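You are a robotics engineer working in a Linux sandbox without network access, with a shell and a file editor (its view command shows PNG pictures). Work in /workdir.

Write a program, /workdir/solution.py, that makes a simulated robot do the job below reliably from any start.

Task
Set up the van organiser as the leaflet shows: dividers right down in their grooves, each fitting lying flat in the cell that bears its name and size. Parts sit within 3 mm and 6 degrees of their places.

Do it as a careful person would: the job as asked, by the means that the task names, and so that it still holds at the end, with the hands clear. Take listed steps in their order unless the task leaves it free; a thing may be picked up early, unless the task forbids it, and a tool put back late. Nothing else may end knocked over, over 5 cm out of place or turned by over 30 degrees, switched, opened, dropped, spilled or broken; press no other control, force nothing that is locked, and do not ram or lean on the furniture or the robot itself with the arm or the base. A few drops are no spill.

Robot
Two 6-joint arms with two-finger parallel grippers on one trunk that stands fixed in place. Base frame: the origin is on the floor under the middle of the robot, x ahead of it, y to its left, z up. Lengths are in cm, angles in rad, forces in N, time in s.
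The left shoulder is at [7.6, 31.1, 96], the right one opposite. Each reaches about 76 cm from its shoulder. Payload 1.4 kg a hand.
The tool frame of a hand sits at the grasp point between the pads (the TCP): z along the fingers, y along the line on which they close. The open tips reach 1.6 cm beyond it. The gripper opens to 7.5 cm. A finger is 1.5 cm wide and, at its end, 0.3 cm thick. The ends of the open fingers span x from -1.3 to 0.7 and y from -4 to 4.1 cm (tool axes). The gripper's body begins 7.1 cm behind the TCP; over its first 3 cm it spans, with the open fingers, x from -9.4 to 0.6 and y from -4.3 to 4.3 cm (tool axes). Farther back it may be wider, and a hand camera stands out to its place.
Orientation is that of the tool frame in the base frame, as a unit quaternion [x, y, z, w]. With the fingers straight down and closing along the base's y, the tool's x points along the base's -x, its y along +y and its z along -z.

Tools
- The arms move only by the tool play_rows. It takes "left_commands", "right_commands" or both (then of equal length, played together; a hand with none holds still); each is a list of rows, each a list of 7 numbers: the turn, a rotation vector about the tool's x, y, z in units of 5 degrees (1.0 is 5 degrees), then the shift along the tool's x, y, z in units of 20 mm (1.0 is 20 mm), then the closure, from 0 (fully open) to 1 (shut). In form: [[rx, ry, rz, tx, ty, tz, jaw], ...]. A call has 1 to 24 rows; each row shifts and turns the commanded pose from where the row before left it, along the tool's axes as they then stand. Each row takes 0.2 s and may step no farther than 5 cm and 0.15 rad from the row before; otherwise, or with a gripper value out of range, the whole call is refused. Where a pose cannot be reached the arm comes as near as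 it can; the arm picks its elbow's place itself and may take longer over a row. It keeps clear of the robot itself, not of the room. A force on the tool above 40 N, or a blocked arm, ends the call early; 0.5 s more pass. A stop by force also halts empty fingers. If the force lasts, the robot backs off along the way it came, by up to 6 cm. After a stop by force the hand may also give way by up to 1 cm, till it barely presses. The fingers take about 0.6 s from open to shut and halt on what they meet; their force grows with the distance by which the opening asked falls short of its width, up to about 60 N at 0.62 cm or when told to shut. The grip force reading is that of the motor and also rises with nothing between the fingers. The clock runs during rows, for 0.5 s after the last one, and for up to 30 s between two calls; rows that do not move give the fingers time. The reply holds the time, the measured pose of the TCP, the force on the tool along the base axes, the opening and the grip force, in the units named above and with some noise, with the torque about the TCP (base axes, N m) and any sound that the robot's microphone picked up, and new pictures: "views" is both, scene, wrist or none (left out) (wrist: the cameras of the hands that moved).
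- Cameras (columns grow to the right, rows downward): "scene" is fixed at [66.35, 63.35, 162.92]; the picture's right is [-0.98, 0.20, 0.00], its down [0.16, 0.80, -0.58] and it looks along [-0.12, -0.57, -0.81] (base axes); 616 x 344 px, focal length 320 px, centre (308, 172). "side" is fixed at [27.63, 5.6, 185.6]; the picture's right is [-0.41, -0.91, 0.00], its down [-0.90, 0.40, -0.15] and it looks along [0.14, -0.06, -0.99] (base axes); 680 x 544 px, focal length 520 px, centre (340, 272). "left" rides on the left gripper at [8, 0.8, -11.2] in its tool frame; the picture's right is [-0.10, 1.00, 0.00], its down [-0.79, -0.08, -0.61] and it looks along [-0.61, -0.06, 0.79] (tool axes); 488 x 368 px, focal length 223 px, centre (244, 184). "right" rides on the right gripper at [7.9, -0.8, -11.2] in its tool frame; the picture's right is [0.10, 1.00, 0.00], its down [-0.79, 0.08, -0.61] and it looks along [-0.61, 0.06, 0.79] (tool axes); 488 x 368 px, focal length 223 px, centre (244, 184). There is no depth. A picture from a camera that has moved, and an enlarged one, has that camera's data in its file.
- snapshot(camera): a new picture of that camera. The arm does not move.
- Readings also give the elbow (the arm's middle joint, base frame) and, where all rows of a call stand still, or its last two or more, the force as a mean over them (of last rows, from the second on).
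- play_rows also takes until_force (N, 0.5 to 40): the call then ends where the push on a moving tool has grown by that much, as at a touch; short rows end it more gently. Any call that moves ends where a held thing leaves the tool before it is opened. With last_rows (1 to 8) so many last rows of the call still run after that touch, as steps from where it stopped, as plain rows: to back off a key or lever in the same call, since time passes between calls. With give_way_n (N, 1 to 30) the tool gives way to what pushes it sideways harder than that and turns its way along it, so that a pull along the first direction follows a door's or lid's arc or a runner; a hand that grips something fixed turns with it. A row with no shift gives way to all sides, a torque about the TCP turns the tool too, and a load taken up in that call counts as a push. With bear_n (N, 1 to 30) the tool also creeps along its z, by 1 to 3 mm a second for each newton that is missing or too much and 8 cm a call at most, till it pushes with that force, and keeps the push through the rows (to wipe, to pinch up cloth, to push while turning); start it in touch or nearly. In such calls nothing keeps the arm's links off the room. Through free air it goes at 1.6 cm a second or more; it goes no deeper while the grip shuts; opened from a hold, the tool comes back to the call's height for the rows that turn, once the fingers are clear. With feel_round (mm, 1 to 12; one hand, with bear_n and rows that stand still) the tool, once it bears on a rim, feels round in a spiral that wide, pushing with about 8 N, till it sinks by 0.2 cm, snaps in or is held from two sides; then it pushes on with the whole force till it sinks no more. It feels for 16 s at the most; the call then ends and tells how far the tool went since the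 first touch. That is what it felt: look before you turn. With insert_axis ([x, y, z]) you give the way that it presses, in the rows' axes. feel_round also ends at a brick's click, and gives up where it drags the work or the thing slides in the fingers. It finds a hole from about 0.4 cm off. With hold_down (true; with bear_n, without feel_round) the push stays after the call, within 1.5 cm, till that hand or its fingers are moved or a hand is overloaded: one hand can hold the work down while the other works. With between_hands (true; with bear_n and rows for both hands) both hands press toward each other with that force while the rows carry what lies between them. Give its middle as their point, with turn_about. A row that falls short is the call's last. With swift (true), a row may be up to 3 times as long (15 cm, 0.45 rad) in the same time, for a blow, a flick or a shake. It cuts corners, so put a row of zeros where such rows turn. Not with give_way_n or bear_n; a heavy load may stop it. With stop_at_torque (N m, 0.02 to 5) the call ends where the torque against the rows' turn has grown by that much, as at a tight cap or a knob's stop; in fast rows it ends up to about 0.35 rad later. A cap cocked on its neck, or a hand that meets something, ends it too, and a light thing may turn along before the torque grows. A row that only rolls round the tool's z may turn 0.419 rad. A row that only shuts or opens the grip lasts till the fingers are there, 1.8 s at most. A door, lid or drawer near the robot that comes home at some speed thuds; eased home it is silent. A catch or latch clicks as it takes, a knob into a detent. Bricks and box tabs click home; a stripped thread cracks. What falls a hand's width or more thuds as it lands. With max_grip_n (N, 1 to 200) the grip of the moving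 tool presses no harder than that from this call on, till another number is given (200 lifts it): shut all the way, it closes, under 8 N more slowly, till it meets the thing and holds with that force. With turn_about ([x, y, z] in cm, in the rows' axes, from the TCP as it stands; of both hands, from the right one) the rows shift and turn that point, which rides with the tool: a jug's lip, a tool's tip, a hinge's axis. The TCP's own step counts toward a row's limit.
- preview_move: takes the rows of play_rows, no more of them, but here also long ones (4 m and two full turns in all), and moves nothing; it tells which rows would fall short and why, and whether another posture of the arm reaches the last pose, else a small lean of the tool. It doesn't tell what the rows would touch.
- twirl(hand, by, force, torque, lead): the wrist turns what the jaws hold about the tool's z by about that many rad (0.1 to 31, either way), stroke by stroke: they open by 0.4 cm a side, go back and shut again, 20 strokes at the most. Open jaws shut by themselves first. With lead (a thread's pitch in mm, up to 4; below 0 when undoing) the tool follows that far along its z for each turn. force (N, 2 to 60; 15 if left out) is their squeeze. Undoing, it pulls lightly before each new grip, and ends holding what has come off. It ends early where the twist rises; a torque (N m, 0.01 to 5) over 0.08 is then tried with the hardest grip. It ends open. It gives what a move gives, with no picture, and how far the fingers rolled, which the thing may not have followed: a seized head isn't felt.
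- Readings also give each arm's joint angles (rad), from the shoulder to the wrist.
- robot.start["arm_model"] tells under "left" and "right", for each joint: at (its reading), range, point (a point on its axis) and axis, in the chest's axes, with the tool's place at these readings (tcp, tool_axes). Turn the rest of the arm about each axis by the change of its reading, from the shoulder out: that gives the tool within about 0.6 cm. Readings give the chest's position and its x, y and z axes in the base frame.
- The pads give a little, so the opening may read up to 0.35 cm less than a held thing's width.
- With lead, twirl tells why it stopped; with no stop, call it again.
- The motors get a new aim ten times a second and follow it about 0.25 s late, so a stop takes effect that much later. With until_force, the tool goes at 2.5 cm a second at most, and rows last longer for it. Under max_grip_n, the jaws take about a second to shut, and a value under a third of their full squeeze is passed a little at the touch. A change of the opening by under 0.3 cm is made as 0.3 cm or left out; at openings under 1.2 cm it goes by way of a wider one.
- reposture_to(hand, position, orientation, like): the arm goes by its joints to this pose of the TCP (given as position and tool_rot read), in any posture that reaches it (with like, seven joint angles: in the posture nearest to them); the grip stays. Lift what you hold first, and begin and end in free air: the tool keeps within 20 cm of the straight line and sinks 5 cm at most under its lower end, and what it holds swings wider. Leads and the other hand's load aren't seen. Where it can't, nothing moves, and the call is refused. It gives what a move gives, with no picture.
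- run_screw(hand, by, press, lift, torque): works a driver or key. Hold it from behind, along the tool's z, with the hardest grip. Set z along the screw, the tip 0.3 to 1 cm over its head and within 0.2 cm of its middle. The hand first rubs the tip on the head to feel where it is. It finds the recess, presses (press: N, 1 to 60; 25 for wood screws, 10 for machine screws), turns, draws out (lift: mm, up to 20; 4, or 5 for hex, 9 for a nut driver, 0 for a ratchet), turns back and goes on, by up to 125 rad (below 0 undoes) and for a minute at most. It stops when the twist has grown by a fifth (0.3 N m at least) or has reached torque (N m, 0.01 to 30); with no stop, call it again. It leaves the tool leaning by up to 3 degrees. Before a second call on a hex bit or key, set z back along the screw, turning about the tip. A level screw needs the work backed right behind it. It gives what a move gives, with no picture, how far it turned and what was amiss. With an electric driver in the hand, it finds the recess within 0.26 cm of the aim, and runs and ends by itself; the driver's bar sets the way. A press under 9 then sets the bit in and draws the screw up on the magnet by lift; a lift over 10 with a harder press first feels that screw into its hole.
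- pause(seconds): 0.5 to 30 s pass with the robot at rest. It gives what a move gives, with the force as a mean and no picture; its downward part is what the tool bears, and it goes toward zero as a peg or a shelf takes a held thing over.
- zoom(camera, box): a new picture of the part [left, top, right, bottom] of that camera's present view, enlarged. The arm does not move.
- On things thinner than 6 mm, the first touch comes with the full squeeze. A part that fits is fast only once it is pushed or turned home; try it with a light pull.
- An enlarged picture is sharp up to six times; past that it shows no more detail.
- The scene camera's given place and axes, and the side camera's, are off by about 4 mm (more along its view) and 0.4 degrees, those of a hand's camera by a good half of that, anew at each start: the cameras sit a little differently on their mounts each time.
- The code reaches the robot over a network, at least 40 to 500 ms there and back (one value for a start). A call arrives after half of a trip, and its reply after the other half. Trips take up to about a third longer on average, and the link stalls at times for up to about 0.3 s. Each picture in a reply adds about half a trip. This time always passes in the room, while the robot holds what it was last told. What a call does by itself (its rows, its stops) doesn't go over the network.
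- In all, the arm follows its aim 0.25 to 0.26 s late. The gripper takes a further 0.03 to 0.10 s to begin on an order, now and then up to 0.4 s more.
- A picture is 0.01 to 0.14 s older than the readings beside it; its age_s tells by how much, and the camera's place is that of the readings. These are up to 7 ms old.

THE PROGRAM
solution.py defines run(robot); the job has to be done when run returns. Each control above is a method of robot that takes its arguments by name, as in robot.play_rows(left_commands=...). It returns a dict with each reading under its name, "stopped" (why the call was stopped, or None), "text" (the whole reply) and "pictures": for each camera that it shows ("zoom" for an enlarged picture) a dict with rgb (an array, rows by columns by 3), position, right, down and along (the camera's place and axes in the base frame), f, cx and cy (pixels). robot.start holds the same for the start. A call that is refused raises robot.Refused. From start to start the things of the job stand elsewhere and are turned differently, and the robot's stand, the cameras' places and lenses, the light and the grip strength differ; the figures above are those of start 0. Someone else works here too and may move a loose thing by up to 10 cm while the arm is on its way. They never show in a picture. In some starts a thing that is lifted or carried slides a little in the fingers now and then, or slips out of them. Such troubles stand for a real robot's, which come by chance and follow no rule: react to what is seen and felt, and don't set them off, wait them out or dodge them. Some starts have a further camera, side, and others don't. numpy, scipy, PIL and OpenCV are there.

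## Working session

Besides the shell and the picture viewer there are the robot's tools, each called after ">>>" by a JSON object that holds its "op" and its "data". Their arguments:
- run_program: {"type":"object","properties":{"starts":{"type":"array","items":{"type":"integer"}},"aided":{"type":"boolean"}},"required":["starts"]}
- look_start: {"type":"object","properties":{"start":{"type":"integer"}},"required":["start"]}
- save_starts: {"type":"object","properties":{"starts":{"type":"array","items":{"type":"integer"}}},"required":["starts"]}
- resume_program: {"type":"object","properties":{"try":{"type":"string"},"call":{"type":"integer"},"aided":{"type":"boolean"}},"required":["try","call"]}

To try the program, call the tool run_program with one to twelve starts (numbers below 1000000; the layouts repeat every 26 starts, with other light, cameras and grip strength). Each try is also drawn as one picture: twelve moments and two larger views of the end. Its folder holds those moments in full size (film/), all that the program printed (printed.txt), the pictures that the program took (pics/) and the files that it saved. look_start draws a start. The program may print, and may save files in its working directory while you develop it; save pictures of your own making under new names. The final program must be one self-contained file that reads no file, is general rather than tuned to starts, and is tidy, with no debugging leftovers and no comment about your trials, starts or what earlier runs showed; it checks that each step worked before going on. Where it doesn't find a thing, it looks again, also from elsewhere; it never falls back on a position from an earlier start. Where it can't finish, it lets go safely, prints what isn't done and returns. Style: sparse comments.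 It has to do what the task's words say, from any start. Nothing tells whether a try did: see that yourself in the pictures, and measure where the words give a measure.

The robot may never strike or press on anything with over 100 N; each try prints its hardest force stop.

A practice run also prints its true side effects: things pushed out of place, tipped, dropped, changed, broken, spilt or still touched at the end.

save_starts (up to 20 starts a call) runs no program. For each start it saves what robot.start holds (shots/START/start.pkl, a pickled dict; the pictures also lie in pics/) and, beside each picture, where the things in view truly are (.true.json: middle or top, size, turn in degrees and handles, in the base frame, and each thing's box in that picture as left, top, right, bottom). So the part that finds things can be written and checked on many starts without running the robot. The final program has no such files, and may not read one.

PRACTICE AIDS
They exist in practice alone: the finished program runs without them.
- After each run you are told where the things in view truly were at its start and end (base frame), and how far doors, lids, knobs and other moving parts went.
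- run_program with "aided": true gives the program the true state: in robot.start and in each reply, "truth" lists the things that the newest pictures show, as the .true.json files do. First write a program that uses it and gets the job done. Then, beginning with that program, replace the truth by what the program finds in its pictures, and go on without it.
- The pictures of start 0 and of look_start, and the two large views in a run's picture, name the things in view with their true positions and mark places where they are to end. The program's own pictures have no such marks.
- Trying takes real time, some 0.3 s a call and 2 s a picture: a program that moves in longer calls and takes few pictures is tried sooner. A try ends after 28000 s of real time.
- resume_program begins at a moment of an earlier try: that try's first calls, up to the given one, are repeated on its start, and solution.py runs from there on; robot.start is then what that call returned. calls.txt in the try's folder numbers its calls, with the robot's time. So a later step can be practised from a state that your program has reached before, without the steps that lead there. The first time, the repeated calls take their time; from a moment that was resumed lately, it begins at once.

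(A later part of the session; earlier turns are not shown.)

```bash
cd /workdir && mkdir -p dev view && cat > dev/common.py <<'E'
import pickle, json, numpy as np, os, glob
from PIL import Image
def load(i): return pickle.load(open(f'/workdir/shots/{i}/start.pkl','rb'))
def truth(i):
    T=[]
    for f in sorted(glob.glob(f'/workdir/shots/{i}/pics/*.true.json')):
        for t in json.load(open(f))['things']:
            if not any(u['name']==t['name'] and u['centre']==t['centre'] for u in T): T.append(t)
    return T
E
cd dev && python3 -c "
from common import *
for i in range(40):
    s=load(i); T=truth(i)
    print(i, list(s['pictures'].keys()), [ (c,s['pictures'][c]['rgb'].shape[:2],np.round(s['pictures'][c]['position']).tolist(),s['pictures'][c]['f']) for c in ('scene','side') if c in s['pictures']], len(T))
for i in range(26):
    T=truth(i)
    print('---',i)
    for t in sorted(T,key=lambda t:t['name']): print('  ',t['name'],t['centre'],t['size'],t['yaw'],t['tilt'],t['foot_top_z'])
" | head -330
```

```text
0 ['scene', 'right', 'left', 'side'] [('scene', (344, 616), [66.0, 63.0, 163.0], 320.3), ('side', (544, 680), [28.0, 6.0, 186.0], 519.7)] 14
1 ['scene', 'right', 'left', 'side'] [('scene', (344, 616), [-57.0, 96.0, 195.0], 472.6), ('side', (544, 680), [13.0, 30.0, 219.0], 747.3)] 16
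2 ['scene', 'right', 'left', 'side'] [('scene', (344, 616), [-30.0, -84.0, 225.0], 472.6), ('side', (544, 680), [22.0, -16.0, 186.0], 530.4)] 16
3 ['scene', 'right', 'left', 'side'] [('scene', (344, 616), [75.0, 65.0, 161.0], 363.9), ('side', (544, 680), [5.0, -35.0, 214.0], 711.8)] 16
4 ['scene', 'right', 'left', 'side'] [('scene', (344, 616), [-14.0, -67.0, 187.0], 472.6), ('side', (544, 680), [82.0, -4.0, 179.0], 568.7)] 16
5 ['scene', 'right', 'left', 'side'] [('scene', (344, 616), [25.0, -104.0, 169.0], 472.6), ('side', (544, 680), [30.0, 13.0, 183.0], 540.4)] 16
6 ['scene', 'right', 'left', 'side'] [('scene', (344, 616), [71.0, -71.0, 145.0], 389.0), ('side', (544, 680), [16.0, 15.0, 184.0], 576.6)] 16
7 ['scene', 'right', 'left', 'side'] [('scene', (344, 616), [60.0, -76.0, 141.0], 357.6), ('side', (544, 680), [6.0, -27.0, 211.0], 680.0)] 16
8 ['scene', 'right', 'left', 'side'] [('scene', (344, 616), [95.0, -47.0, 164.0], 338.5), ('side', (544, 680), [7.0, -25.0, 217.0], 717.0)] 16
9 ['scene', 'right', 'left', 'side'] [('scene', (344, 616), [-27.0, -163.0, 228.0], 472.6), ('side', (544, 680), [24.0, 9.0, 185.0], 441.5)] 15
10 ['scene', 'right', 'left', 'side'] [('scene', (344, 616), [-4.0, 85.0, 179.0], 472.6), ('side', (544, 680), [19.0, -27.0, 182.0], 454.2)] 16
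11 ['scene', 'right', 'left', 'side'] [('scene', (344, 616), [69.0, -67.0, 155.0], 312.8), ('side', (544, 680), [24.0, 30.0, 177.0], 484.8)] 16
12 ['scene', 'right', 'left', 'side'] [('scene', (344, 616), [82.0, -77.0, 148.0], 325.5), ('side', (544, 680), [20.0, -38.0, 182.0], 475.3)] 16
13 ['scene', 'right', 'left', 'side'] [('scene', (344, 616), [62.0, 89.0, 141.0], 426.4), ('side', (544, 680), [23.0, -41.0, 214.0], 707.1)] 16
14 ['scene', 'right', 'left', 'side'] [('scene', (344, 616), [58.0, -69.0, 145.0], 337.1), ('side', (544, 680), [6.0, 28.0, 213.0], 741.1)] 16
15 ['scene', 'right', 'left', 'side'] [('scene', (344, 616), [11.0, 98.0, 168.0], 472.6), ('side', (544, 680), [14.0, 26.0, 178.0], 459.8)] 16
16 ['scene', 'right', 'left', 'side'] [('scene', (344, 616), [-6.0, -106.0, 232.0], 472.6), ('side', (544, 680), [5.0, -45.0, 217.0], 747.3)] 16
17 ['scene', 'right', 'left', 'side'] [('scene', (344, 616), [19.0, -62.0, 170.0], 296.2), ('side', (544, 680), [16.0, -2.0, 186.0], 528.5)] 16
18 ['scene', 'right', 'left', 'side'] [('scene', (344, 616), [-10.0, -44.0, 169.0], 352.0), ('side', (544, 680), [31.0, -22.0, 223.0], 664.6)] 16
19 ['scene', 'right', 'left', 'side'] [('scene', (344, 616), [97.0, 99.0, 157.0], 472.6), ('side', (544, 680), [19.0, -18.0, 186.0], 700.4)] 16
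20 ['scene', 'right', 'left', 'side'] [('scene', (344, 616), [91.0, -37.0, 164.0], 344.2), ('side', (544, 680), [24.0, 21.0, 179.0], 535.8)] 16
21 ['scene', 'right', 'left', 'side'] [('scene', (344, 616), [56.0, -78.0, 154.0], 357.6), ('side', (544, 680), [26.0, -0.0, 188.0], 504.1)] 14
22 ['scene', 'right', 'left', 'side'] [('scene', (344, 616), [-1.0, -46.0, 163.0], 434.7), ('side', (544, 680), [57.0, -9.0, 189.0], 470.5)] 16
23 ['scene', 'right', 'left', 'side'] [('scene', (344, 616), [17.0, -113.0, 169.0], 472.6), ('side', (544, 680), [60.0, -29.0, 186.0], 501.2)] 16
24 ['scene', 'right', 'left', 'side'] [('scene', (344, 616), [13.0, -88.0, 192.0], 472.6), ('side', (544, 680), [11.0, -14.0, 184.0], 544.2)] 16
25 ['scene', 'right', 'left', 'side'] [('scene', (344, 616), [3.0, -96.0, 181.0], 458.6), ('side', (544, 680), [29.0, 14.0, 185.0], 477.1)] 16
26 ['scene', 'right', 'left', 'side'] [('scene', (344, 616), [-17.0, -86.0, 221.0], 472.6), ('side', (544, 680), [29.0, -12.0, 184.0], 611.1)] 16
27 ['scene', 'right', 'left', 'side'] [('scene', (344, 616), [16.0, -55.0, 170.0], 332.2), ('side', (544, 680), [36.0, -2.0, 191.0], 484.2)] 16
28 ['scene', 'right', 'left', 'side'] [('scene', (344, 616), [72.0, -76.0, 152.0], 349.5), ('side', (544, 680), [16.0, -15.0, 184.0], 540.8)] 16
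29 ['scene', 'right', 'left', 'side'] [('scene', (344, 616), [60.0, 64.0, 167.0], 347.9), ('side', (544, 680), [10.0, -19.0, 219.0], 710.6)] 16
30 ['scene', 'right', 'left', 'side'] [('scene', (344, 616), [-10.0, -98.0, 220.0], 472.6), ('side', (544, 680), [31.0, -27.0, 182.0], 460.7)] 16
31 ['scene', 'right', 'left', 'side'] [('scene', (344, 616), [37.0, -70.0, 158.0], 375.8), ('side', (544, 680), [27.0, -3.0, 188.0], 488.4)] 16
32 ['scene', 'right', 'left', 'side'] [('scene', (344, 616), [3.0, 79.0, 141.0], 392.2), ('side', (544, 680), [2.0, 41.0, 211.0], 715.5)] 16
33 ['scene', 'right', 'left', 'side'] [('scene', (344, 616), [-49.0, -69.0, 212.0], 472.6), ('side', (544, 680), [54.0, 10.0, 186.0], 498.8)] 16
34 ['scene', 'right', 'left', 'side'] [('scene', (344, 616), [85.0, 51.0, 152.0], 350.3), ('side', (544, 680), [5.0, -10.0, 218.0], 716.1)] 16
35 ['scene', 'right', 'left', 'side'] [('scene', (344, 616), [29.0, -71.0, 160.0], 373.2), ('side', (544, 680), [57.0, 8.0, 190.0], 506.2)] 16
36 ['scene', 'right', 'left', 'side'] [('scene', (344, 616), [-25.0, 49.0, 191.0], 472.6), ('side', (544, 680), [64.0, -19.0, 180.0], 560.1)] 16
37 ['scene', 'right', 'left', 'side'] [('scene', (344, 616), [82.0, 101.0, 156.0], 472.6), ('side', (544, 680), [2.0, -79.0, 139.0], 649.3)] 16
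38 ['scene', 'right', 'left', 'side'] [('scene', (344, 616), [11.0, 39.0, 170.0], 387.4), ('side', (544, 680), [21.0, -32.0, 184.0], 623.8)] 16
39 ['scene', 'right', 'left', 'side'] [('scene', (344, 616), [72.0, -70.0, 152.0], 313.8), ('side', (544, 680), [17.0, -40.0, 212.0], 719.5)] 16
--- 0
   large coupling [43.1, -33.8, 74.5] [5.9, 2.6, 2.6] 42.0 0 [73.2, 75.8]
   large cross [44.8, -18.5, 74.5] [8.2, 8.2, 2.6] -83.0 0 [73.2, 75.8]
   large elbow [61.7, 40.9, 74.5] [5.1, 5.1, 2.6] 61.0 2 [73.2, 75.9]
   large tee [37.6, -6.0, 73.9] [7.8, 5.2, 2.6] 107.0 18 [71.5, 76.4]
   small coupling [71.6, 39.1, 73.9] [5.6, 1.9, 1.9] 28.0 24 [71.9, 76.0]
   small cross [55.3, -18.5, 74.2] [7.9, 7.9, 1.9] -85.0 0 [73.2, 75.1]
   small elbow [64.7, -16.6, 74.2] [4.7, 4.7, 1.9] -55.0 0 [73.2, 75.1]
   small tee [69.7, -27.6, 74.2] [7.5, 4.7, 1.9] 65.0 1 [73.1, 75.2]
   yellow divider [47.8, 47.0, 75.0] [0.2, 9.7, 3.6] -90.0 0 [73.2, 76.8]
   yellow divider [47.8, 43.6, 75.0] [0.2, 9.7, 3.6] -90.0 0 [73.2, 76.8]
   yellow divider [47.8, 40.2, 75.0] [0.2, 9.7, 3.6] -90.0 0 [73.2, 76.8]
   yellow divider [47.8, 36.8, 75.0] [0.2, 9.7, 3.6] -90.0 0 [73.2, 76.8]
   yellow divider [47.8, 33.4, 75.0] [0.2, 9.7, 3.6] -90.0 0 [73.2, 76.8]
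   yellow divider [47.8, 30.0, 75.0] [0.2, 9.7, 3.6] -90.0 0 [73.2, 76.8]
--- 1
   blue thermometer [64.8, 47.4, 74.3] [4.0, 4.0, 3.4] -90.0 0 [72.6, 76.0]
   large coupling [38.1, -20.0, 74.1] [5.9, 2.6, 2.6] -174.0 19 [71.9, 76.4]
   large cross [39.9, -28.0, 74.5] [8.2, 8.2, 2.6] 166.0 0 [73.2, 75.8]
   large elbow [72.8, 27.5, 73.9] [5.1, 5.1, 2.6] -173.0 29 [71.6, 76.3]
   large tee [52.2, -47.8, 73.8] [7.8, 5.2, 2.6] -141.0 18 [71.2, 76.5]
   red thermometer [64.8, 54.6, 74.3] [4.0, 4.0, 3.4] -90.0 0 [72.6, 76.0]
   small coupling [62.0, 20.6, 74.2] [5.6, 1.9, 1.9] 126.0 0 [73.2, 75.1]
   small cross [54.2, -30.5, 74.2] [7.9, 7.9, 1.9] -171.0 0 [73.2, 75.1]
   small elbow [69.6, -29.7, 74.2] [4.7, 4.7, 1.9] 169.0 0 [73.2, 75.1]
   small tee [64.1, -38.0, 74.2] [7.5, 4.7, 1.9] -170.0 0 [73.2, 75.1]
   yellow divider [47.8, 37.0, 75.0] [0.2, 9.7, 3.6] -90.0 0 [73.2, 76.8]
   yellow divider [47.8, 33.6, 75.0] [0.2, 9.7, 3.6] -90.0 0 [73.2, 76.8]
   yellow divider [47.8, 30.2, 75.0] [0.2, 9.7, 3.6] -90.0 0 [73.2, 76.8]
   yellow divider [47.8, 26.8, 75.0] [0.2, 9.7, 3.6] -90.0 0 [73.2, 76.8]
   yellow divider [47.8, 23.4, 75.0] [0.2, 9.7, 3.6] -90.0 0 [73.2, 76.8]
   yellow divider [47.8, 20.0, 75.0] [0.2, 9.7, 3.6] -90.0 0 [73.2, 76.8]
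--- 2
   large coupling [48.4, -46.3, 74.2] [5.9, 2.6, 2.6] 82.0 22 [71.9, 76.6]
   large cross [40.3, -29.3, 74.5] [8.2, 8.2, 2.6] -8.0 0 [73.2, 75.8]
   large elbow [67.4, 25.1, 74.5] [5.1, 5.1, 2.6] 52.0 0 [73.2, 75.8]
   large tee [38.5, -44.9, 74.0] [7.8, 5.2, 2.6] 102.0 19 [71.8, 76.3]
   organiser kit board [55.3, -3.0, 73.2] [85.0, 32.0, 2.4] -90.0 0 [72.0, 74.4]
   small coupling [73.8, 35.3, 73.0] [5.6, 1.9, 1.9] 91.0 90 [72.0, 73.9]
   small cross [55.3, -28.5, 74.2] [7.9, 7.9, 1.9] -85.0 0 [73.2, 75.1]
   small elbow [72.5, -35.8, 73.6] [4.7, 4.7, 1.9] 172.0 27 [71.6, 75.6]
   small tee [64.7, -25.5, 74.2] [7.5, 4.7, 1.9] 1.0 0 [73.2, 75.1]
   van organiser [56.3, -3.0, 75.2] [36.6, 20.5, 4.0] -90.0 0 [73.2, 77.2]
   yellow divider [47.8, 37.0, 75.0] [0.2, 9.7, 3.6] -90.0 0 [73.2, 76.8]
   yellow divider [47.8, 33.6, 75.0] [0.2, 9.7, 3.6] -90.0 0 [73.2, 76.8]
   yellow divider [47.8, 30.2, 75.0] [0.2, 9.7, 3.6] -90.0 0 [73.2, 76.8]
   yellow divider [47.8, 26.8, 75.0] [0.2, 9.7, 3.6] -90.0 0 [73.2, 76.8]
   yellow divider [47.8, 23.4, 75.0] [0.2, 9.7, 3.6] -90.0 0 [73.2, 76.8]
   yellow divider [47.8, 20.0, 75.0] [0.2, 9.7, 3.6] -90.0 0 [73.2, 76.8]
--- 3
   blue thermometer [59.8, 52.4, 74.3] [4.0, 4.0, 3.4] -90.0 0 [72.6, 76.0]
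   large coupling [35.7, -10.1, 74.5] [5.9, 2.6, 2.6] 140.0 0 [73.2, 75.8]
   large cross [38.4, -38.2, 74.5] [8.2, 8.2, 2.6] -66.0 0 [73.2, 75.8]
   large elbow [64.3, 30.8, 74.5] [5.1, 5.1, 2.6] 112.0 0 [73.2, 75.8]
   large tee [51.5, -33.4, 74.5] [7.8, 5.2, 2.6] 67.0 0 [73.2, 75.8]
   red thermometer [59.8, 59.6, 74.3] [4.0, 4.0, 3.4] -90.0 0 [72.6, 76.0]
   small coupling [63.1, 23.9, 74.2] [5.6, 1.9, 1.9] 173.0 0 [73.2, 75.1]
   small cross [39.3, -22.6, 74.2] [7.9, 7.9, 1.9] 110.0 0 [73.2, 75.1]
   small elbow [68.6, -25.1, 73.1] [4.7, 4.7, 1.9] -32.0 20 [71.1, 75.2]
   small tee [65.8, -35.7, 74.2] [7.5, 4.7, 1.9] 140.0 19 [71.8, 76.5]
   yellow divider [42.8, 42.0, 75.0] [0.2, 9.7, 3.6] -90.0 0 [73.2, 76.8]
   yellow divider [42.8, 38.6, 75.0] [0.2, 9.7, 3.6] -90.0 0 [73.2, 76.8]
   yellow divider [42.8, 35.2, 75.0] [0.2, 9.7, 3.6] -90.0 0 [73.2, 76.8]
   yellow divider [42.8, 31.8, 75.0] [0.2, 9.7, 3.6] -90.0 0 [73.2, 76.8]
   yellow divider [42.8, 28.4, 75.0] [0.2, 9.7, 3.6] -90.0 0 [73.2, 76.8]
   yellow divider [42.8, 25.0, 75.0] [0.2, 9.7, 3.6] -90.0 0 [73.2, 76.8]
--- 4
   large coupling [46.5, -43.9, 74.5] [5.9, 2.6, 2.6] -80.0 0 [73.2, 75.8]
   large cross [41.9, -33.0, 74.5] [8.2, 8.2, 2.6] -25.0 0 [73.2, 75.8]
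   large elbow [68.2, 23.8, 74.5] [5.1, 5.1, 2.6] 106.0 0 [73.2, 75.8]
   large tee [54.3, -43.5, 74.5] [7.8, 5.2, 2.6] 79.0 0 [73.2, 75.8]
   organiser kit board [55.3, -3.0, 73.2] [85.0, 32.0, 2.4] -90.0 0 [72.0, 74.4]
   small coupling [65.9, 29.9, 74.2] [5.6, 1.9, 1.9] 35.0 102 [73.0, 75.3]
   small cross [38.3, -12.2, 73.8] [7.9, 7.9, 1.9] 136.0 19 [71.1, 76.5]
   small elbow [72.6, -37.7, 73.7] [4.7, 4.7, 1.9] -6.0 21 [71.9, 75.4]
   small tee [65.8, -39.5, 74.2] [7.5, 4.7, 1.9] -82.0 0 [73.2, 75.1]
   van organiser [56.3, -3.0, 75.2] [36.6, 20.5, 4.0] -90.0 0 [73.2, 77.2]
   yellow divider [47.8, 37.0, 75.0] [0.2, 9.7, 3.6] -90.0 0 [73.2, 76.8]
   yellow divider [47.8, 33.6, 75.0] [0.2, 9.7, 3.6] -90.0 0 [73.2, 76.8]
   yellow divider [47.8, 30.2, 75.0] [0.2, 9.7, 3.6] -90.0 0 [73.2, 76.8]
   yellow divider [47.8, 26.8, 75.0] [0.2, 9.7, 3.6] -90.0 0 [73.2, 76.8]
   yellow divider [47.8, 23.4, 75.0] [0.2, 9.7, 3.6] -90.0 0 [73.2, 76.8]
   yellow divider [47.8, 20.0, 75.0] [0.2, 9.7, 3.6] -90.0 0 [73.2, 76.8]
--- 5
   large coupling [39.0, -34.6, 74.2] [5.9, 2.6, 2.6] 1.0 22 [71.9, 76.6]
   large cross [44.8, -23.5, 74.5] [8.2, 8.2, 2.6] -83.0 0 [73.2, 75.8]
   large elbow [61.0, 36.6, 74.5] [5.1, 5.1, 2.6] 152.0 2 [73.1, 75.9]
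   large tee [38.7, -11.8, 74.4] [7.8, 5.2, 2.6] -134.0 17 [71.7, 77.0]
   organiser kit board [55.3, 2.0, 73.2] [85.0, 32.0, 2.4] -90.0 0 [72.0, 74.4]
   small coupling [70.2, 36.6, 74.2] [5.6, 1.9, 1.9] -46.0 0 [73.2, 75.1]
   small cross [55.3, -23.5, 74.2] [7.9, 7.9, 1.9] -85.0 0 [73.2, 75.1]
   small elbow [73.9, -24.1, 73.0] [4.7, 4.7, 1.9] -179.0 0 [72.0, 73.9]
   small tee [70.3, -30.8, 74.2] [7.5, 4.7, 1.9] -6.0 4 [72.9, 75.4]
   van organiser [56.3, 2.0, 75.2] [36.6, 20.5, 4.0] -90.0 0 [73.2, 77.2]
   yellow divider [47.8, 42.0, 75.0] [0.2, 9.7, 3.6] -90.0 0 [73.2, 76.8]
   yellow divider [47.8, 38.6, 75.0] [0.2, 9.7, 3.6] -90.0 0 [73.2, 76.8]
   yellow divider [47.8, 35.2, 75.0] [0.2, 9.7, 3.6] -90.0 0 [73.2, 76.8]
   yellow divider [47.8, 31.8, 75.0] [0.2, 9.7, 3.6] -90.0 0 [73.2, 76.8]
   yellow divider [47.8, 28.4, 75.0] [0.2, 9.7, 3.6] -90.0 0 [73.2, 76.8]
   yellow divider [47.8, 25.0, 75.0] [0.2, 9.7, 3.6] -90.0 0 [73.2, 76.8]
--- 6
   large coupling [35.2, -33.7, 74.5] [5.9, 2.6, 2.6] -149.0 0 [73.2, 75.8]
   large cross [30.1, -19.1, 74.5] [8.2, 8.2, 2.6] -117.0 0 [73.2, 75.8]
   large elbow [58.1, 42.4, 74.5] [5.1, 5.1, 2.6] 105.0 0 [73.2, 75.8]
   large tee [44.1, -34.6, 74.5] [7.8, 5.2, 2.6] -173.0 0 [73.2, 75.8]
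   organiser kit board [45.3, 7.0, 73.2] [85.0, 32.0, 2.4] -90.0 0 [72.0, 74.4]
   small coupling [64.5, 33.5, 73.0] [5.6, 1.9, 1.9] -82.0 0 [72.0, 73.9]
   small cross [45.9, -17.8, 74.2] [7.9, 7.9, 1.9] -94.0 0 [73.2, 75.1]
   small elbow [58.6, -16.9, 74.2] [4.7, 4.7, 1.9] -72.0 0 [73.2, 75.1]
   small tee [58.6, -30.2, 74.2] [7.5, 4.7, 1.9] 158.0 0 [73.2, 75.1]
   van organiser [46.3, 7.0, 75.2] [36.6, 20.5, 4.0] -90.0 0 [73.2, 77.2]
   yellow divider [37.8, 47.0, 75.0] [0.2, 9.7, 3.6] -90.0 0 [73.2, 76.8]
   yellow divider [37.8, 43.6, 75.0] [0.2, 9.7, 3.6] -90.0 0 [73.2, 76.8]
   yellow divider [37.8, 40.2, 75.0] [0.2, 9.7, 3.6] -90.0 0 [73.2, 76.8]
   yellow divider [37.8, 36.8, 75.0] [0.2, 9.7, 3.6] -90.0 0 [73.2, 76.8]
   yellow divider [37.8, 33.4, 75.0] [0.2, 9.7, 3.6] -90.0 0 [73.2, 76.8]
   yellow divider [37.8, 30.0, 75.0] [0.2, 9.7, 3.6] -90.0 0 [73.2, 76.8]
--- 7
   blue thermometer [64.8, 52.4, 74.3] [4.0, 4.0, 3.4] -90.0 0 [72.6, 76.0]
   large coupling [40.8, -40.2, 74.5] [5.9, 2.6, 2.6] -25.0 0 [73.2, 75.8]
   large cross [38.9, -29.6, 74.2] [8.2, 8.2, 2.6] 36.0 18 [71.2, 77.2]
   large elbow [62.1, 33.8, 74.5] [5.1, 5.1, 2.6] 122.0 0 [73.2, 75.8]
   large tee [40.2, -17.2, 74.5] [7.8, 5.2, 2.6] 135.0 0 [73.2, 75.8]
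   red thermometer [64.8, 59.6, 74.3] [4.0, 4.0, 3.4] -90.0 0 [72.6, 76.0]
   small coupling [74.8, 34.4, 73.0] [5.6, 1.9, 1.9] 157.0 0 [72.0, 73.9]
   small cross [55.3, -23.5, 74.2] [7.9, 7.9, 1.9] -85.0 0 [73.2, 75.1]
   small elbow [69.2, -23.5, 74.2] [4.7, 4.7, 1.9] -103.0 0 [73.2, 75.1]
   small tee [62.3, -32.8, 74.2] [7.5, 4.7, 1.9] -11.0 0 [73.2, 75.1]
   yellow divider [47.8, 42.0, 75.0] [0.2, 9.7, 3.6] -90.0 0 [73.2, 76.8]
   yellow divider [47.8, 38.6, 75.0] [0.2, 9.7, 3.6] -90.0 0 [73.2, 76.8]
   yellow divider [47.8, 35.2, 75.0] [0.2, 9.7, 3.6] -90.0 0 [73.2, 76.8]
   yellow divider [47.8, 31.8, 75.0] [0.2, 9.7, 3.6] -90.0 0 [73.2, 76.8]
   yellow divider [47.8, 28.4, 75.0] [0.2, 9.7, 3.6] -90.0 0 [73.2, 76.8]
   yellow divider [47.8, 25.0, 75.0] [0.2, 9.7, 3.6] -90.0 0 [73.2, 76.8]
--- 8
   blue thermometer [59.8, 37.4, 74.3] [4.0, 4.0, 3.4] -90.0 0 [72.6, 76.0]
   large coupling [39.3, -55.9, 74.2] [5.9, 2.6, 2.6] 98.0 22 [71.9, 76.6]
   large cross [34.5, -30.0, 74.5] [8.2, 8.2, 2.6] 179.0 0 [73.2, 75.8]
   large elbow [59.7, 10.5, 74.5] [5.1, 5.1, 2.6] 37.0 0 [73.2, 75.8]
   large tee [47.2, -51.8, 74.5] [7.8, 5.2, 2.6] -128.0 0 [73.2, 75.8]
   red thermometer [59.8, 44.6, 74.3] [4.0, 4.0, 3.4] -90.0 0 [72.6, 76.0]
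   small coupling [72.3, 17.5, 73.0] [5.6, 1.9, 1.9] -127.0 68 [71.7, 74.2]
   small cross [35.8, -44.0, 74.2] [7.9, 7.9, 1.9] 144.0 0 [73.2, 75.1]
   small elbow [69.6, -44.9, 73.0] [4.7, 4.7, 1.9] 1.0 0 [72.0, 73.9]
   small tee [60.8, -49.5, 74.2] [7.5, 4.7, 1.9] -82.0 0 [73.2, 75.1]
   yellow divider [42.8, 27.0, 75.0] [0.2, 9.7, 3.6] -90.0 0 [73.2, 76.8]
   yellow divider [42.8, 23.6, 75.0] [0.2, 9.7, 3.6] -90.0 0 [73.2, 76.8]
   yellow divider [42.8, 20.2, 75.0] [0.2, 9.7, 3.6] -90.0 0 [73.2, 76.8]
   yellow divider [42.8, 16.8, 75.0] [0.2, 9.7, 3.6] -90.0 0 [73.2, 76.8]
   yellow divider [42.8, 13.4, 75.0] [0.2, 9.7, 3.6] -90.0 0 [73.2, 76.8]
   yellow divider [42.8, 10.0, 75.0] [0.2, 9.7, 3.6] -90.0 0 [73.2, 76.8]
--- 9
   blue thermometer [64.8, 47.4, 74.3] [4.0, 4.0, 3.4] -90.0 0 [72.6, 76.0]
   large coupling [38.2, -39.2, 74.2] [5.9, 2.6, 2.6] -159.0 23 [71.8, 76.6]
   large cross [43.3, -29.2, 74.5] [8.2, 8.2, 2.6] -40.0 0 [73.2, 75.8]
   large elbow [61.1, 26.2, 74.5] [5.1, 5.1, 2.6] 152.0 0 [73.2, 75.8]
   large tee [50.9, -40.7, 74.5] [7.8, 5.2, 2.6] -155.0 0 [73.2, 75.8]
   small coupling [69.4, 31.2, 74.2] [5.6, 1.9, 1.9] -3.0 0 [73.2, 75.1]
   small cross [60.8, -41.7, 74.2] [7.9, 7.9, 1.9] -179.0 0 [73.2, 75.1]
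   small elbow [65.6, -33.2, 74.2] [4.7, 4.7, 1.9] -12.0 0 [73.2, 75.1]
   small tee [75.3, -33.2, 73.0] [7.5, 4.7, 1.9] 12.0 0 [72.0, 73.9]
   yellow divider [47.8, 37.0, 75.0] [0.2, 9.7, 3.6] -90.0 0 [73.2, 76.8]
   yellow divider [47.8, 33.6, 75.0] [0.2, 9.7, 3.6] -90.0 0 [73.2, 76.8]
   yellow divider [47.8, 30.2, 75.0] [0.2, 9.7, 3.6] -90.0 0 [73.2, 76.8]
   yellow divider [47.8, 26.8, 75.0] [0.2, 9.7, 3.6] -90.0 0 [73.2, 76.8]
   yellow divider [47.8, 23.4, 75.0] [0.2, 9.7, 3.6] -90.0 0 [73.2, 76.8]
   yellow divider [47.8, 20.0, 75.0] [0.2, 9.7, 3.6] -90.0 0 [73.2, 76.8]
--- 10
   blue thermometer [54.8, 47.4, 74.3] [4.0, 4.0, 3.4] -90.0 0 [72.6, 76.0]
   large coupling [33.9, -44.0, 74.5] [5.9, 2.6, 2.6] -19.0 0 [73.2, 75.8]
   large cross [29.8, -33.7, 74.5] [8.2, 8.2, 2.6] 19.0 0 [73.2, 75.8]
   large elbow [60.6, 28.6, 74.5] [5.1, 5.1, 2.6] -62.0 0 [73.2, 75.8]
   large tee [47.3, -37.9, 74.5] [7.8, 5.2, 2.6] 176.0 0 [73.2, 75.8]
   red thermometer [54.8, 54.6, 74.3] [4.0, 4.0, 3.4] -90.0 0 [72.6, 76.0]
   small coupling [53.8, 33.5, 74.2] [5.6, 1.9, 1.9] -90.0 0 [73.2, 75.1]
   small cross [45.3, -28.5, 74.2] [7.9, 7.9, 1.9] -85.0 0 [73.2, 75.1]
   small elbow [56.2, -25.4, 74.2] [4.7, 4.7, 1.9] 82.0 0 [73.2, 75.1]
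   small tee [57.0, -35.6, 74.2] [7.5, 4.7, 1.9] -126.0 0 [73.2, 75.1]
   yellow divider [37.8, 37.0, 75.0] [0.2, 9.7, 3.6] -90.0 0 [73.2, 76.8]
   yellow divider [37.8, 33.6, 75.0] [0.2, 9.7, 3.6] -90.0 0 [73.2, 76.8]
   yellow divider [37.8, 30.2, 75.0] [0.2, 9.7, 3.6] -90.0 0 [73.2, 76.8]
   yellow divider [37.8, 26.8, 75.0] [0.2, 9.7, 3.6] -90.0 0 [73.2, 76.8]
   yellow divider [37.8, 23.4, 75.0] [0.2, 9.7, 3.6] -90.0 0 [73.2, 76.8]
   yellow divider [37.8, 20.0, 75.0] [0.2, 9.7, 3.6] -90.0 0 [73.2, 76.8]
--- 11
   large coupling [26.7, -13.8, 73.3] [5.9, 2.6, 2.6] 102.0 67 [71.6, 75.0]
   large cross [28.9, -29.5, 74.2] [8.2, 8.2, 2.6] 41.0 18 [71.2, 77.2]
   large elbow [50.1, 28.1, 74.5] [5.1, 5.1, 2.6] 119.0 0 [73.2, 75.8]
   large tee [47.1, -44.9, 74.5] [7.8, 5.2, 2.6] -77.0 10 [72.4, 76.6]
   organiser kit board [45.3, -3.0, 73.2] [85.0, 32.0, 2.4] -90.0 0 [72.0, 74.4]
   small coupling [63.5, 26.0, 73.6] [5.6, 1.9, 1.9] 145.0 16 [71.8, 75.3]
   small cross [45.5, -31.8, 74.2] [7.9, 7.9, 1.9] -138.0 0 [73.2, 75.1]
   small elbow [55.8, -28.5, 74.2] [4.7, 4.7, 1.9] -99.0 0 [73.2, 75.1]
   small tee [60.9, -36.4, 74.2] [7.5, 4.7, 1.9] -16.0 5 [72.9, 75.5]
   van organiser [46.3, -3.0, 75.2] [36.6, 20.5, 4.0] -90.0 0 [73.2, 77.2]
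   yellow divider [37.8, 37.0, 75.0] [0.2, 9.7, 3.6] -90.0 0 [73.2, 76.8]
   yellow divider [37.8, 33.6, 75.0] [0.2, 9.7, 3.6] -90.0 0 [73.2, 76.8]
   yellow divider [37.8, 30.2, 75.0] [0.2, 9.7, 3.6] -90.0 0 [73.2, 76.8]
   yellow divider [37.8, 26.8, 75.0] [0.2, 9.7, 3.6] -90.0 0 [73.2, 76.8]
   yellow divider [37.8, 23.4, 75.0] [0.2, 9.7, 3.6] -90.0 0 [73.2, 76.8]
   yellow divider [37.8, 20.0, 75.0] [0.2, 9.7, 3.6] -90.0 0 [73.2, 76.8]
--- 12
   large coupling [39.0, -54.3, 74.5] [5.9, 2.6, 2.6] 113.0 0 [73.2, 75.8]
   large cross [33.9, -31.6, 74.2] [8.2, 8.2, 2.6] 41.0 18 [71.1, 77.2]
   large elbow [57.0, 18.5, 74.5] [5.1, 5.1, 2.6] 77.0 0 [73.2, 75.8]
   large tee [49.3, -50.8, 74.5] [7.8, 5.2, 2.6] -169.0 0 [73.2, 75.8]
   organiser kit board [50.3, -13.0, 73.2] [85.0, 32.0, 2.4] -90.0 0 [72.0, 74.4]
   small coupling [70.0, 20.7, 73.0] [5.6, 1.9, 1.9] 94.0 158 [71.7, 74.2]
   small cross [48.9, -39.3, 74.2] [7.9, 7.9, 1.9] -164.0 0 [73.2, 75.1]
   small elbow [58.9, -35.7, 74.2] [4.7, 4.7, 1.9] -155.0 0 [73.2, 75.1]
   small tee [63.6, -47.6, 74.2] [7.5, 4.7, 1.9] -106.0 0 [73.2, 75.1]
   van organiser [51.3, -13.0, 75.2] [36.6, 20.5, 4.0] -90.0 0 [73.2, 77.2]
   yellow divider [42.8, 27.0, 75.0] [0.2, 9.7, 3.6] -90.0 0 [73.2, 76.8]
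   yellow divider [42.8, 23.6, 75.0] [0.2, 9.7, 3.6] -90.0 0 [73.2, 76.8]
   yellow divider [42.8, 20.2, 75.0] [0.2, 9.7, 3.6] -90.0 0 [73.2, 76.8]
   yellow divider [42.8, 16.8, 75.0] [0.2, 9.7, 3.6] -90.0 0 [73.2, 76.8]
   yellow divider [42.8, 13.4, 75.0] [0.2, 9.7, 3.6] -90.0 0 [73.2, 76.8]
   yellow divider [42.8, 10.0, 75.0] [0.2, 9.7, 3.6] -90.0 0 [73.2, 76.8]
--- 13
   large coupling [43.8, -31.1, 74.5] [5.9, 2.6, 2.6] 6.0 0 [73.2, 75.8]
   large cross [44.8, -23.5, 74.5] [8.2, 8.2, 2.6] -83.0 0 [73.2, 75.8]
   large elbow [66.6, 28.4, 74.5] [5.1, 5.1, 2.6] 66.0 0 [73.2, 75.8]
   large tee [56.7, -37.5, 74.5] [7.8, 5.2, 2.6] -39.0 0 [73.2, 75.8]
   organiser kit board [55.3, 2.0, 73.2] [85.0, 32.0, 2.4] -90.0 0 [72.0, 74.4]
   small coupling [62.0, 34.3, 74.2] [5.6, 1.9, 1.9] -180.0 0 [73.2, 75.1]
   small cross [55.3, -23.5, 74.2] [7.9, 7.9, 1.9] -85.0 0 [73.2, 75.1]
   small elbow [74.4, -34.5, 73.0] [4.7, 4.7, 1.9] -120.0 0 [72.0, 73.9]
   small tee [65.8, -34.5, 74.2] [7.5, 4.7, 1.9] -82.0 0 [73.2, 75.1]
   van organiser [56.3, 2.0, 75.2] [36.6, 20.5, 4.0] -90.0 0 [73.2, 77.2]
   yellow divider [47.8, 42.0, 75.0] [0.2, 9.7, 3.6] -90.0 0 [73.2, 76.8]
   yellow divider [47.8, 38.6, 75.0] [0.2, 9.7, 3.6] -90.0 0 [73.2, 76.8]
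   yellow divider [47.8, 35.2, 75.0] [0.2, 9.7, 3.6] -90.0 0 [73.2, 76.8]
   yellow divider [47.8, 31.8, 75.0] [0.2, 9.7, 3.6] -90.0 0 [73.2, 76.8]
   yellow divider [47.8, 28.4, 75.0] [0.2, 9.7, 3.6] -90.0 0 [73.2, 76.8]
   yellow divider [47.8, 25.0, 75.0] [0.2, 9.7, 3.6] -90.0 0 [73.2, 76.8]
--- 14
   large coupling [38.4, -35.0, 74.5] [5.9, 2.6, 2.6] -106.0 0 [73.2, 75.8]
   large cross [33.4, -11.4, 74.1] [8.2, 8.2, 2.6] -174.0 13 [71.8, 76.5]
   large elbow [62.8, 40.5, 74.5] [5.1, 5.1, 2.6] -172.0 0 [73.2, 75.8]
   large tee [49.4, -33.4, 74.5] [7.8, 5.2, 2.6] 8.0 0 [73.2, 75.8]
   organiser kit board [50.3, 7.0, 73.2] [85.0, 32.0, 2.4] -90.0 0 [72.0, 74.4]
   small coupling [65.1, 22.6, 74.2] [5.6, 1.9, 1.9] 86.0 0 [73.2, 75.1]
   small cross [53.2, -20.6, 74.2] [7.9, 7.9, 1.9] -156.0 0 [73.2, 75.1]
   small elbow [64.6, -19.1, 74.2] [4.7, 4.7, 1.9] 19.0 0 [73.2, 75.1]
   small tee [64.2, -27.3, 74.2] [7.5, 4.7, 1.9] -157.0 0 [73.2, 75.1]
   van organiser [51.3, 7.0, 75.2] [36.6, 20.5, 4.0] -90.0 0 [73.2, 77.2]
   yellow divider [42.8, 47.0, 75.0] [0.2, 9.7, 3.6] -90.0 0 [73.2, 76.8]
   yellow divider [42.8, 43.6, 75.0] [0.2, 9.7, 3.6] -90.0 0 [73.2, 76.8]
   yellow divider [42.8, 40.2, 75.0] [0.2, 9.7, 3.6] -90.0 0 [73.2, 76.8]
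   yellow divider [42.8, 36.8, 75.0] [0.2, 9.7, 3.6] -90.0 0 [73.2, 76.8]
   yellow divider [42.8, 33.4, 75.0] [0.2, 9.7, 3.6] -90.0 0 [73.2, 76.8]
   yellow divider [42.8, 30.0, 75.0] [0.2, 9.7, 3.6] -90.0 0 [73.2, 76.8]
--- 15
   large coupling [30.7, -37.1, 74.5] [5.9, 2.6, 2.6] -67.0 0 [73.2, 75.8]
   large cross [31.4, -26.1, 74.5] [8.2, 8.2, 2.6] -178.0 0 [73.2, 75.8]
   large elbow [64.5, 29.6, 73.3] [5.1, 5.1, 2.6] 70.0 0 [72.0, 74.6]
   large tee [51.6, -37.6, 74.5] [7.8, 5.2, 2.6] 39.0 0 [73.2, 75.8]
   organiser kit board [45.3, 2.0, 73.2] [85.0, 32.0, 2.4] -90.0 0 [72.0, 74.4]
   small coupling [50.3, 36.8, 74.2] [5.6, 1.9, 1.9] -25.0 0 [73.2, 75.1]
   small cross [39.9, -40.7, 74.0] [7.9, 7.9, 1.9] -68.0 17 [71.5, 76.5]
   small elbow [55.8, -27.7, 74.2] [4.7, 4.7, 1.9] 13.0 0 [73.2, 75.1]
   small tee [64.8, -26.1, 73.3] [7.5, 4.7, 1.9] -53.0 13 [71.4, 75.2]
   van organiser [46.3, 2.0, 75.2] [36.6, 20.5, 4.0] -90.0 0 [73.2, 77.2]
   yellow divider [37.8, 42.0, 75.0] [0.2, 9.7, 3.6] -90.0 0 [73.2, 76.8]
   yellow divider [37.8, 38.6, 75.0] [0.2, 9.7, 3.6] -90.0 0 [73.2, 76.8]
   yellow divider [37.8, 35.2, 75.0] [0.2, 9.7, 3.6] -90.0 0 [73.2, 76.8]
   yellow divider [37.8, 31.8, 75.0] [0.2, 9.7, 3.6] -90.0 0 [73.2, 76.8]
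   yellow divider [37.8, 28.4, 75.0] [0.2, 9.7, 3.6] -90.0 0 [73.2, 76.8]
   yellow divider [37.8, 25.0, 75.0] [0.2, 9.7, 3.6] -90.0 0 [73.2, 76.8]
--- 16
   large coupling [38.4, -64.8, 73.3] [5.9, 2.6, 2.6] -17.0 49 [71.5, 75.1]
   large cross [36.6, -38.6, 74.5] [8.2, 8.2, 2.6] -100.0 0 [73.2, 75.8]
   large elbow [66.8, 12.4, 74.0] [5.1, 5.1, 2.6] -145.0 20 [71.9, 76.2]
   large tee [53.9, -50.5, 74.5] [7.8, 5.2, 2.6] -168.0 0 [73.2, 75.8]
   organiser kit board [50.3, -13.0, 73.2] [85.0, 32.0, 2.4] -90.0 0 [72.0, 74.4]
   small coupling [70.5, 22.2, 73.0] [5.6, 1.9, 1.9] -107.0 161 [71.8, 74.2]
   small cross [53.0, -38.8, 74.2] [7.9, 7.9, 1.9] -79.0 0 [73.2, 75.1]
   small elbow [63.1, -36.0, 74.2] [4.7, 4.7, 1.9] -38.0 0 [73.2, 75.1]
   small tee [70.5, -49.3, 73.0] [7.5, 4.7, 1.9] -121.0 0 [72.0, 73.9]
   van organiser [51.3, -13.0, 75.2] [36.6, 20.5, 4.0] -90.0 0 [73.2, 77.2]
   yellow divider [42.8, 27.0, 75.0] [0.2, 9.7, 3.6] -90.0 0 [73.2, 76.8]
   yellow divider [42.8, 23.6, 75.0] [0.2, 9.7, 3.6] -90.0 0 [73.2, 76.8]
   yellow divider [42.8, 20.2, 75.0] [0.2, 9.7, 3.6] -90.0 0 [73.2, 76.8]
   yellow divider [42.8, 16.8, 75.0] [0.2, 9.7, 3.6] -90.0 0 [73.2, 76.8]
   yellow divider [42.8, 13.4, 75.0] [0.2, 9.7, 3.6] -90.0 0 [73.2, 76.8]
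   yellow divider [42.8, 10.0, 75.0] [0.2, 9.7, 3.6] -90.0 0 [73.2, 76.8]
--- 17
   blue thermometer [59.8, 42.4, 74.3] [4.0, 4.0, 3.4] -90.0 0 [72.6, 76.0]
   large coupling [32.9, -48.9, 74.1] [5.9, 2.6, 2.6] -16.0 18 [71.9, 76.3]
   large cross [42.5, -49.2, 74.5] [8.2, 8.2, 2.6] -78.0 2 [73.0, 75.9]Exception ignored on flushing sys.stdout:
BrokenPipeError: [Errno 32] Broken pipe
```

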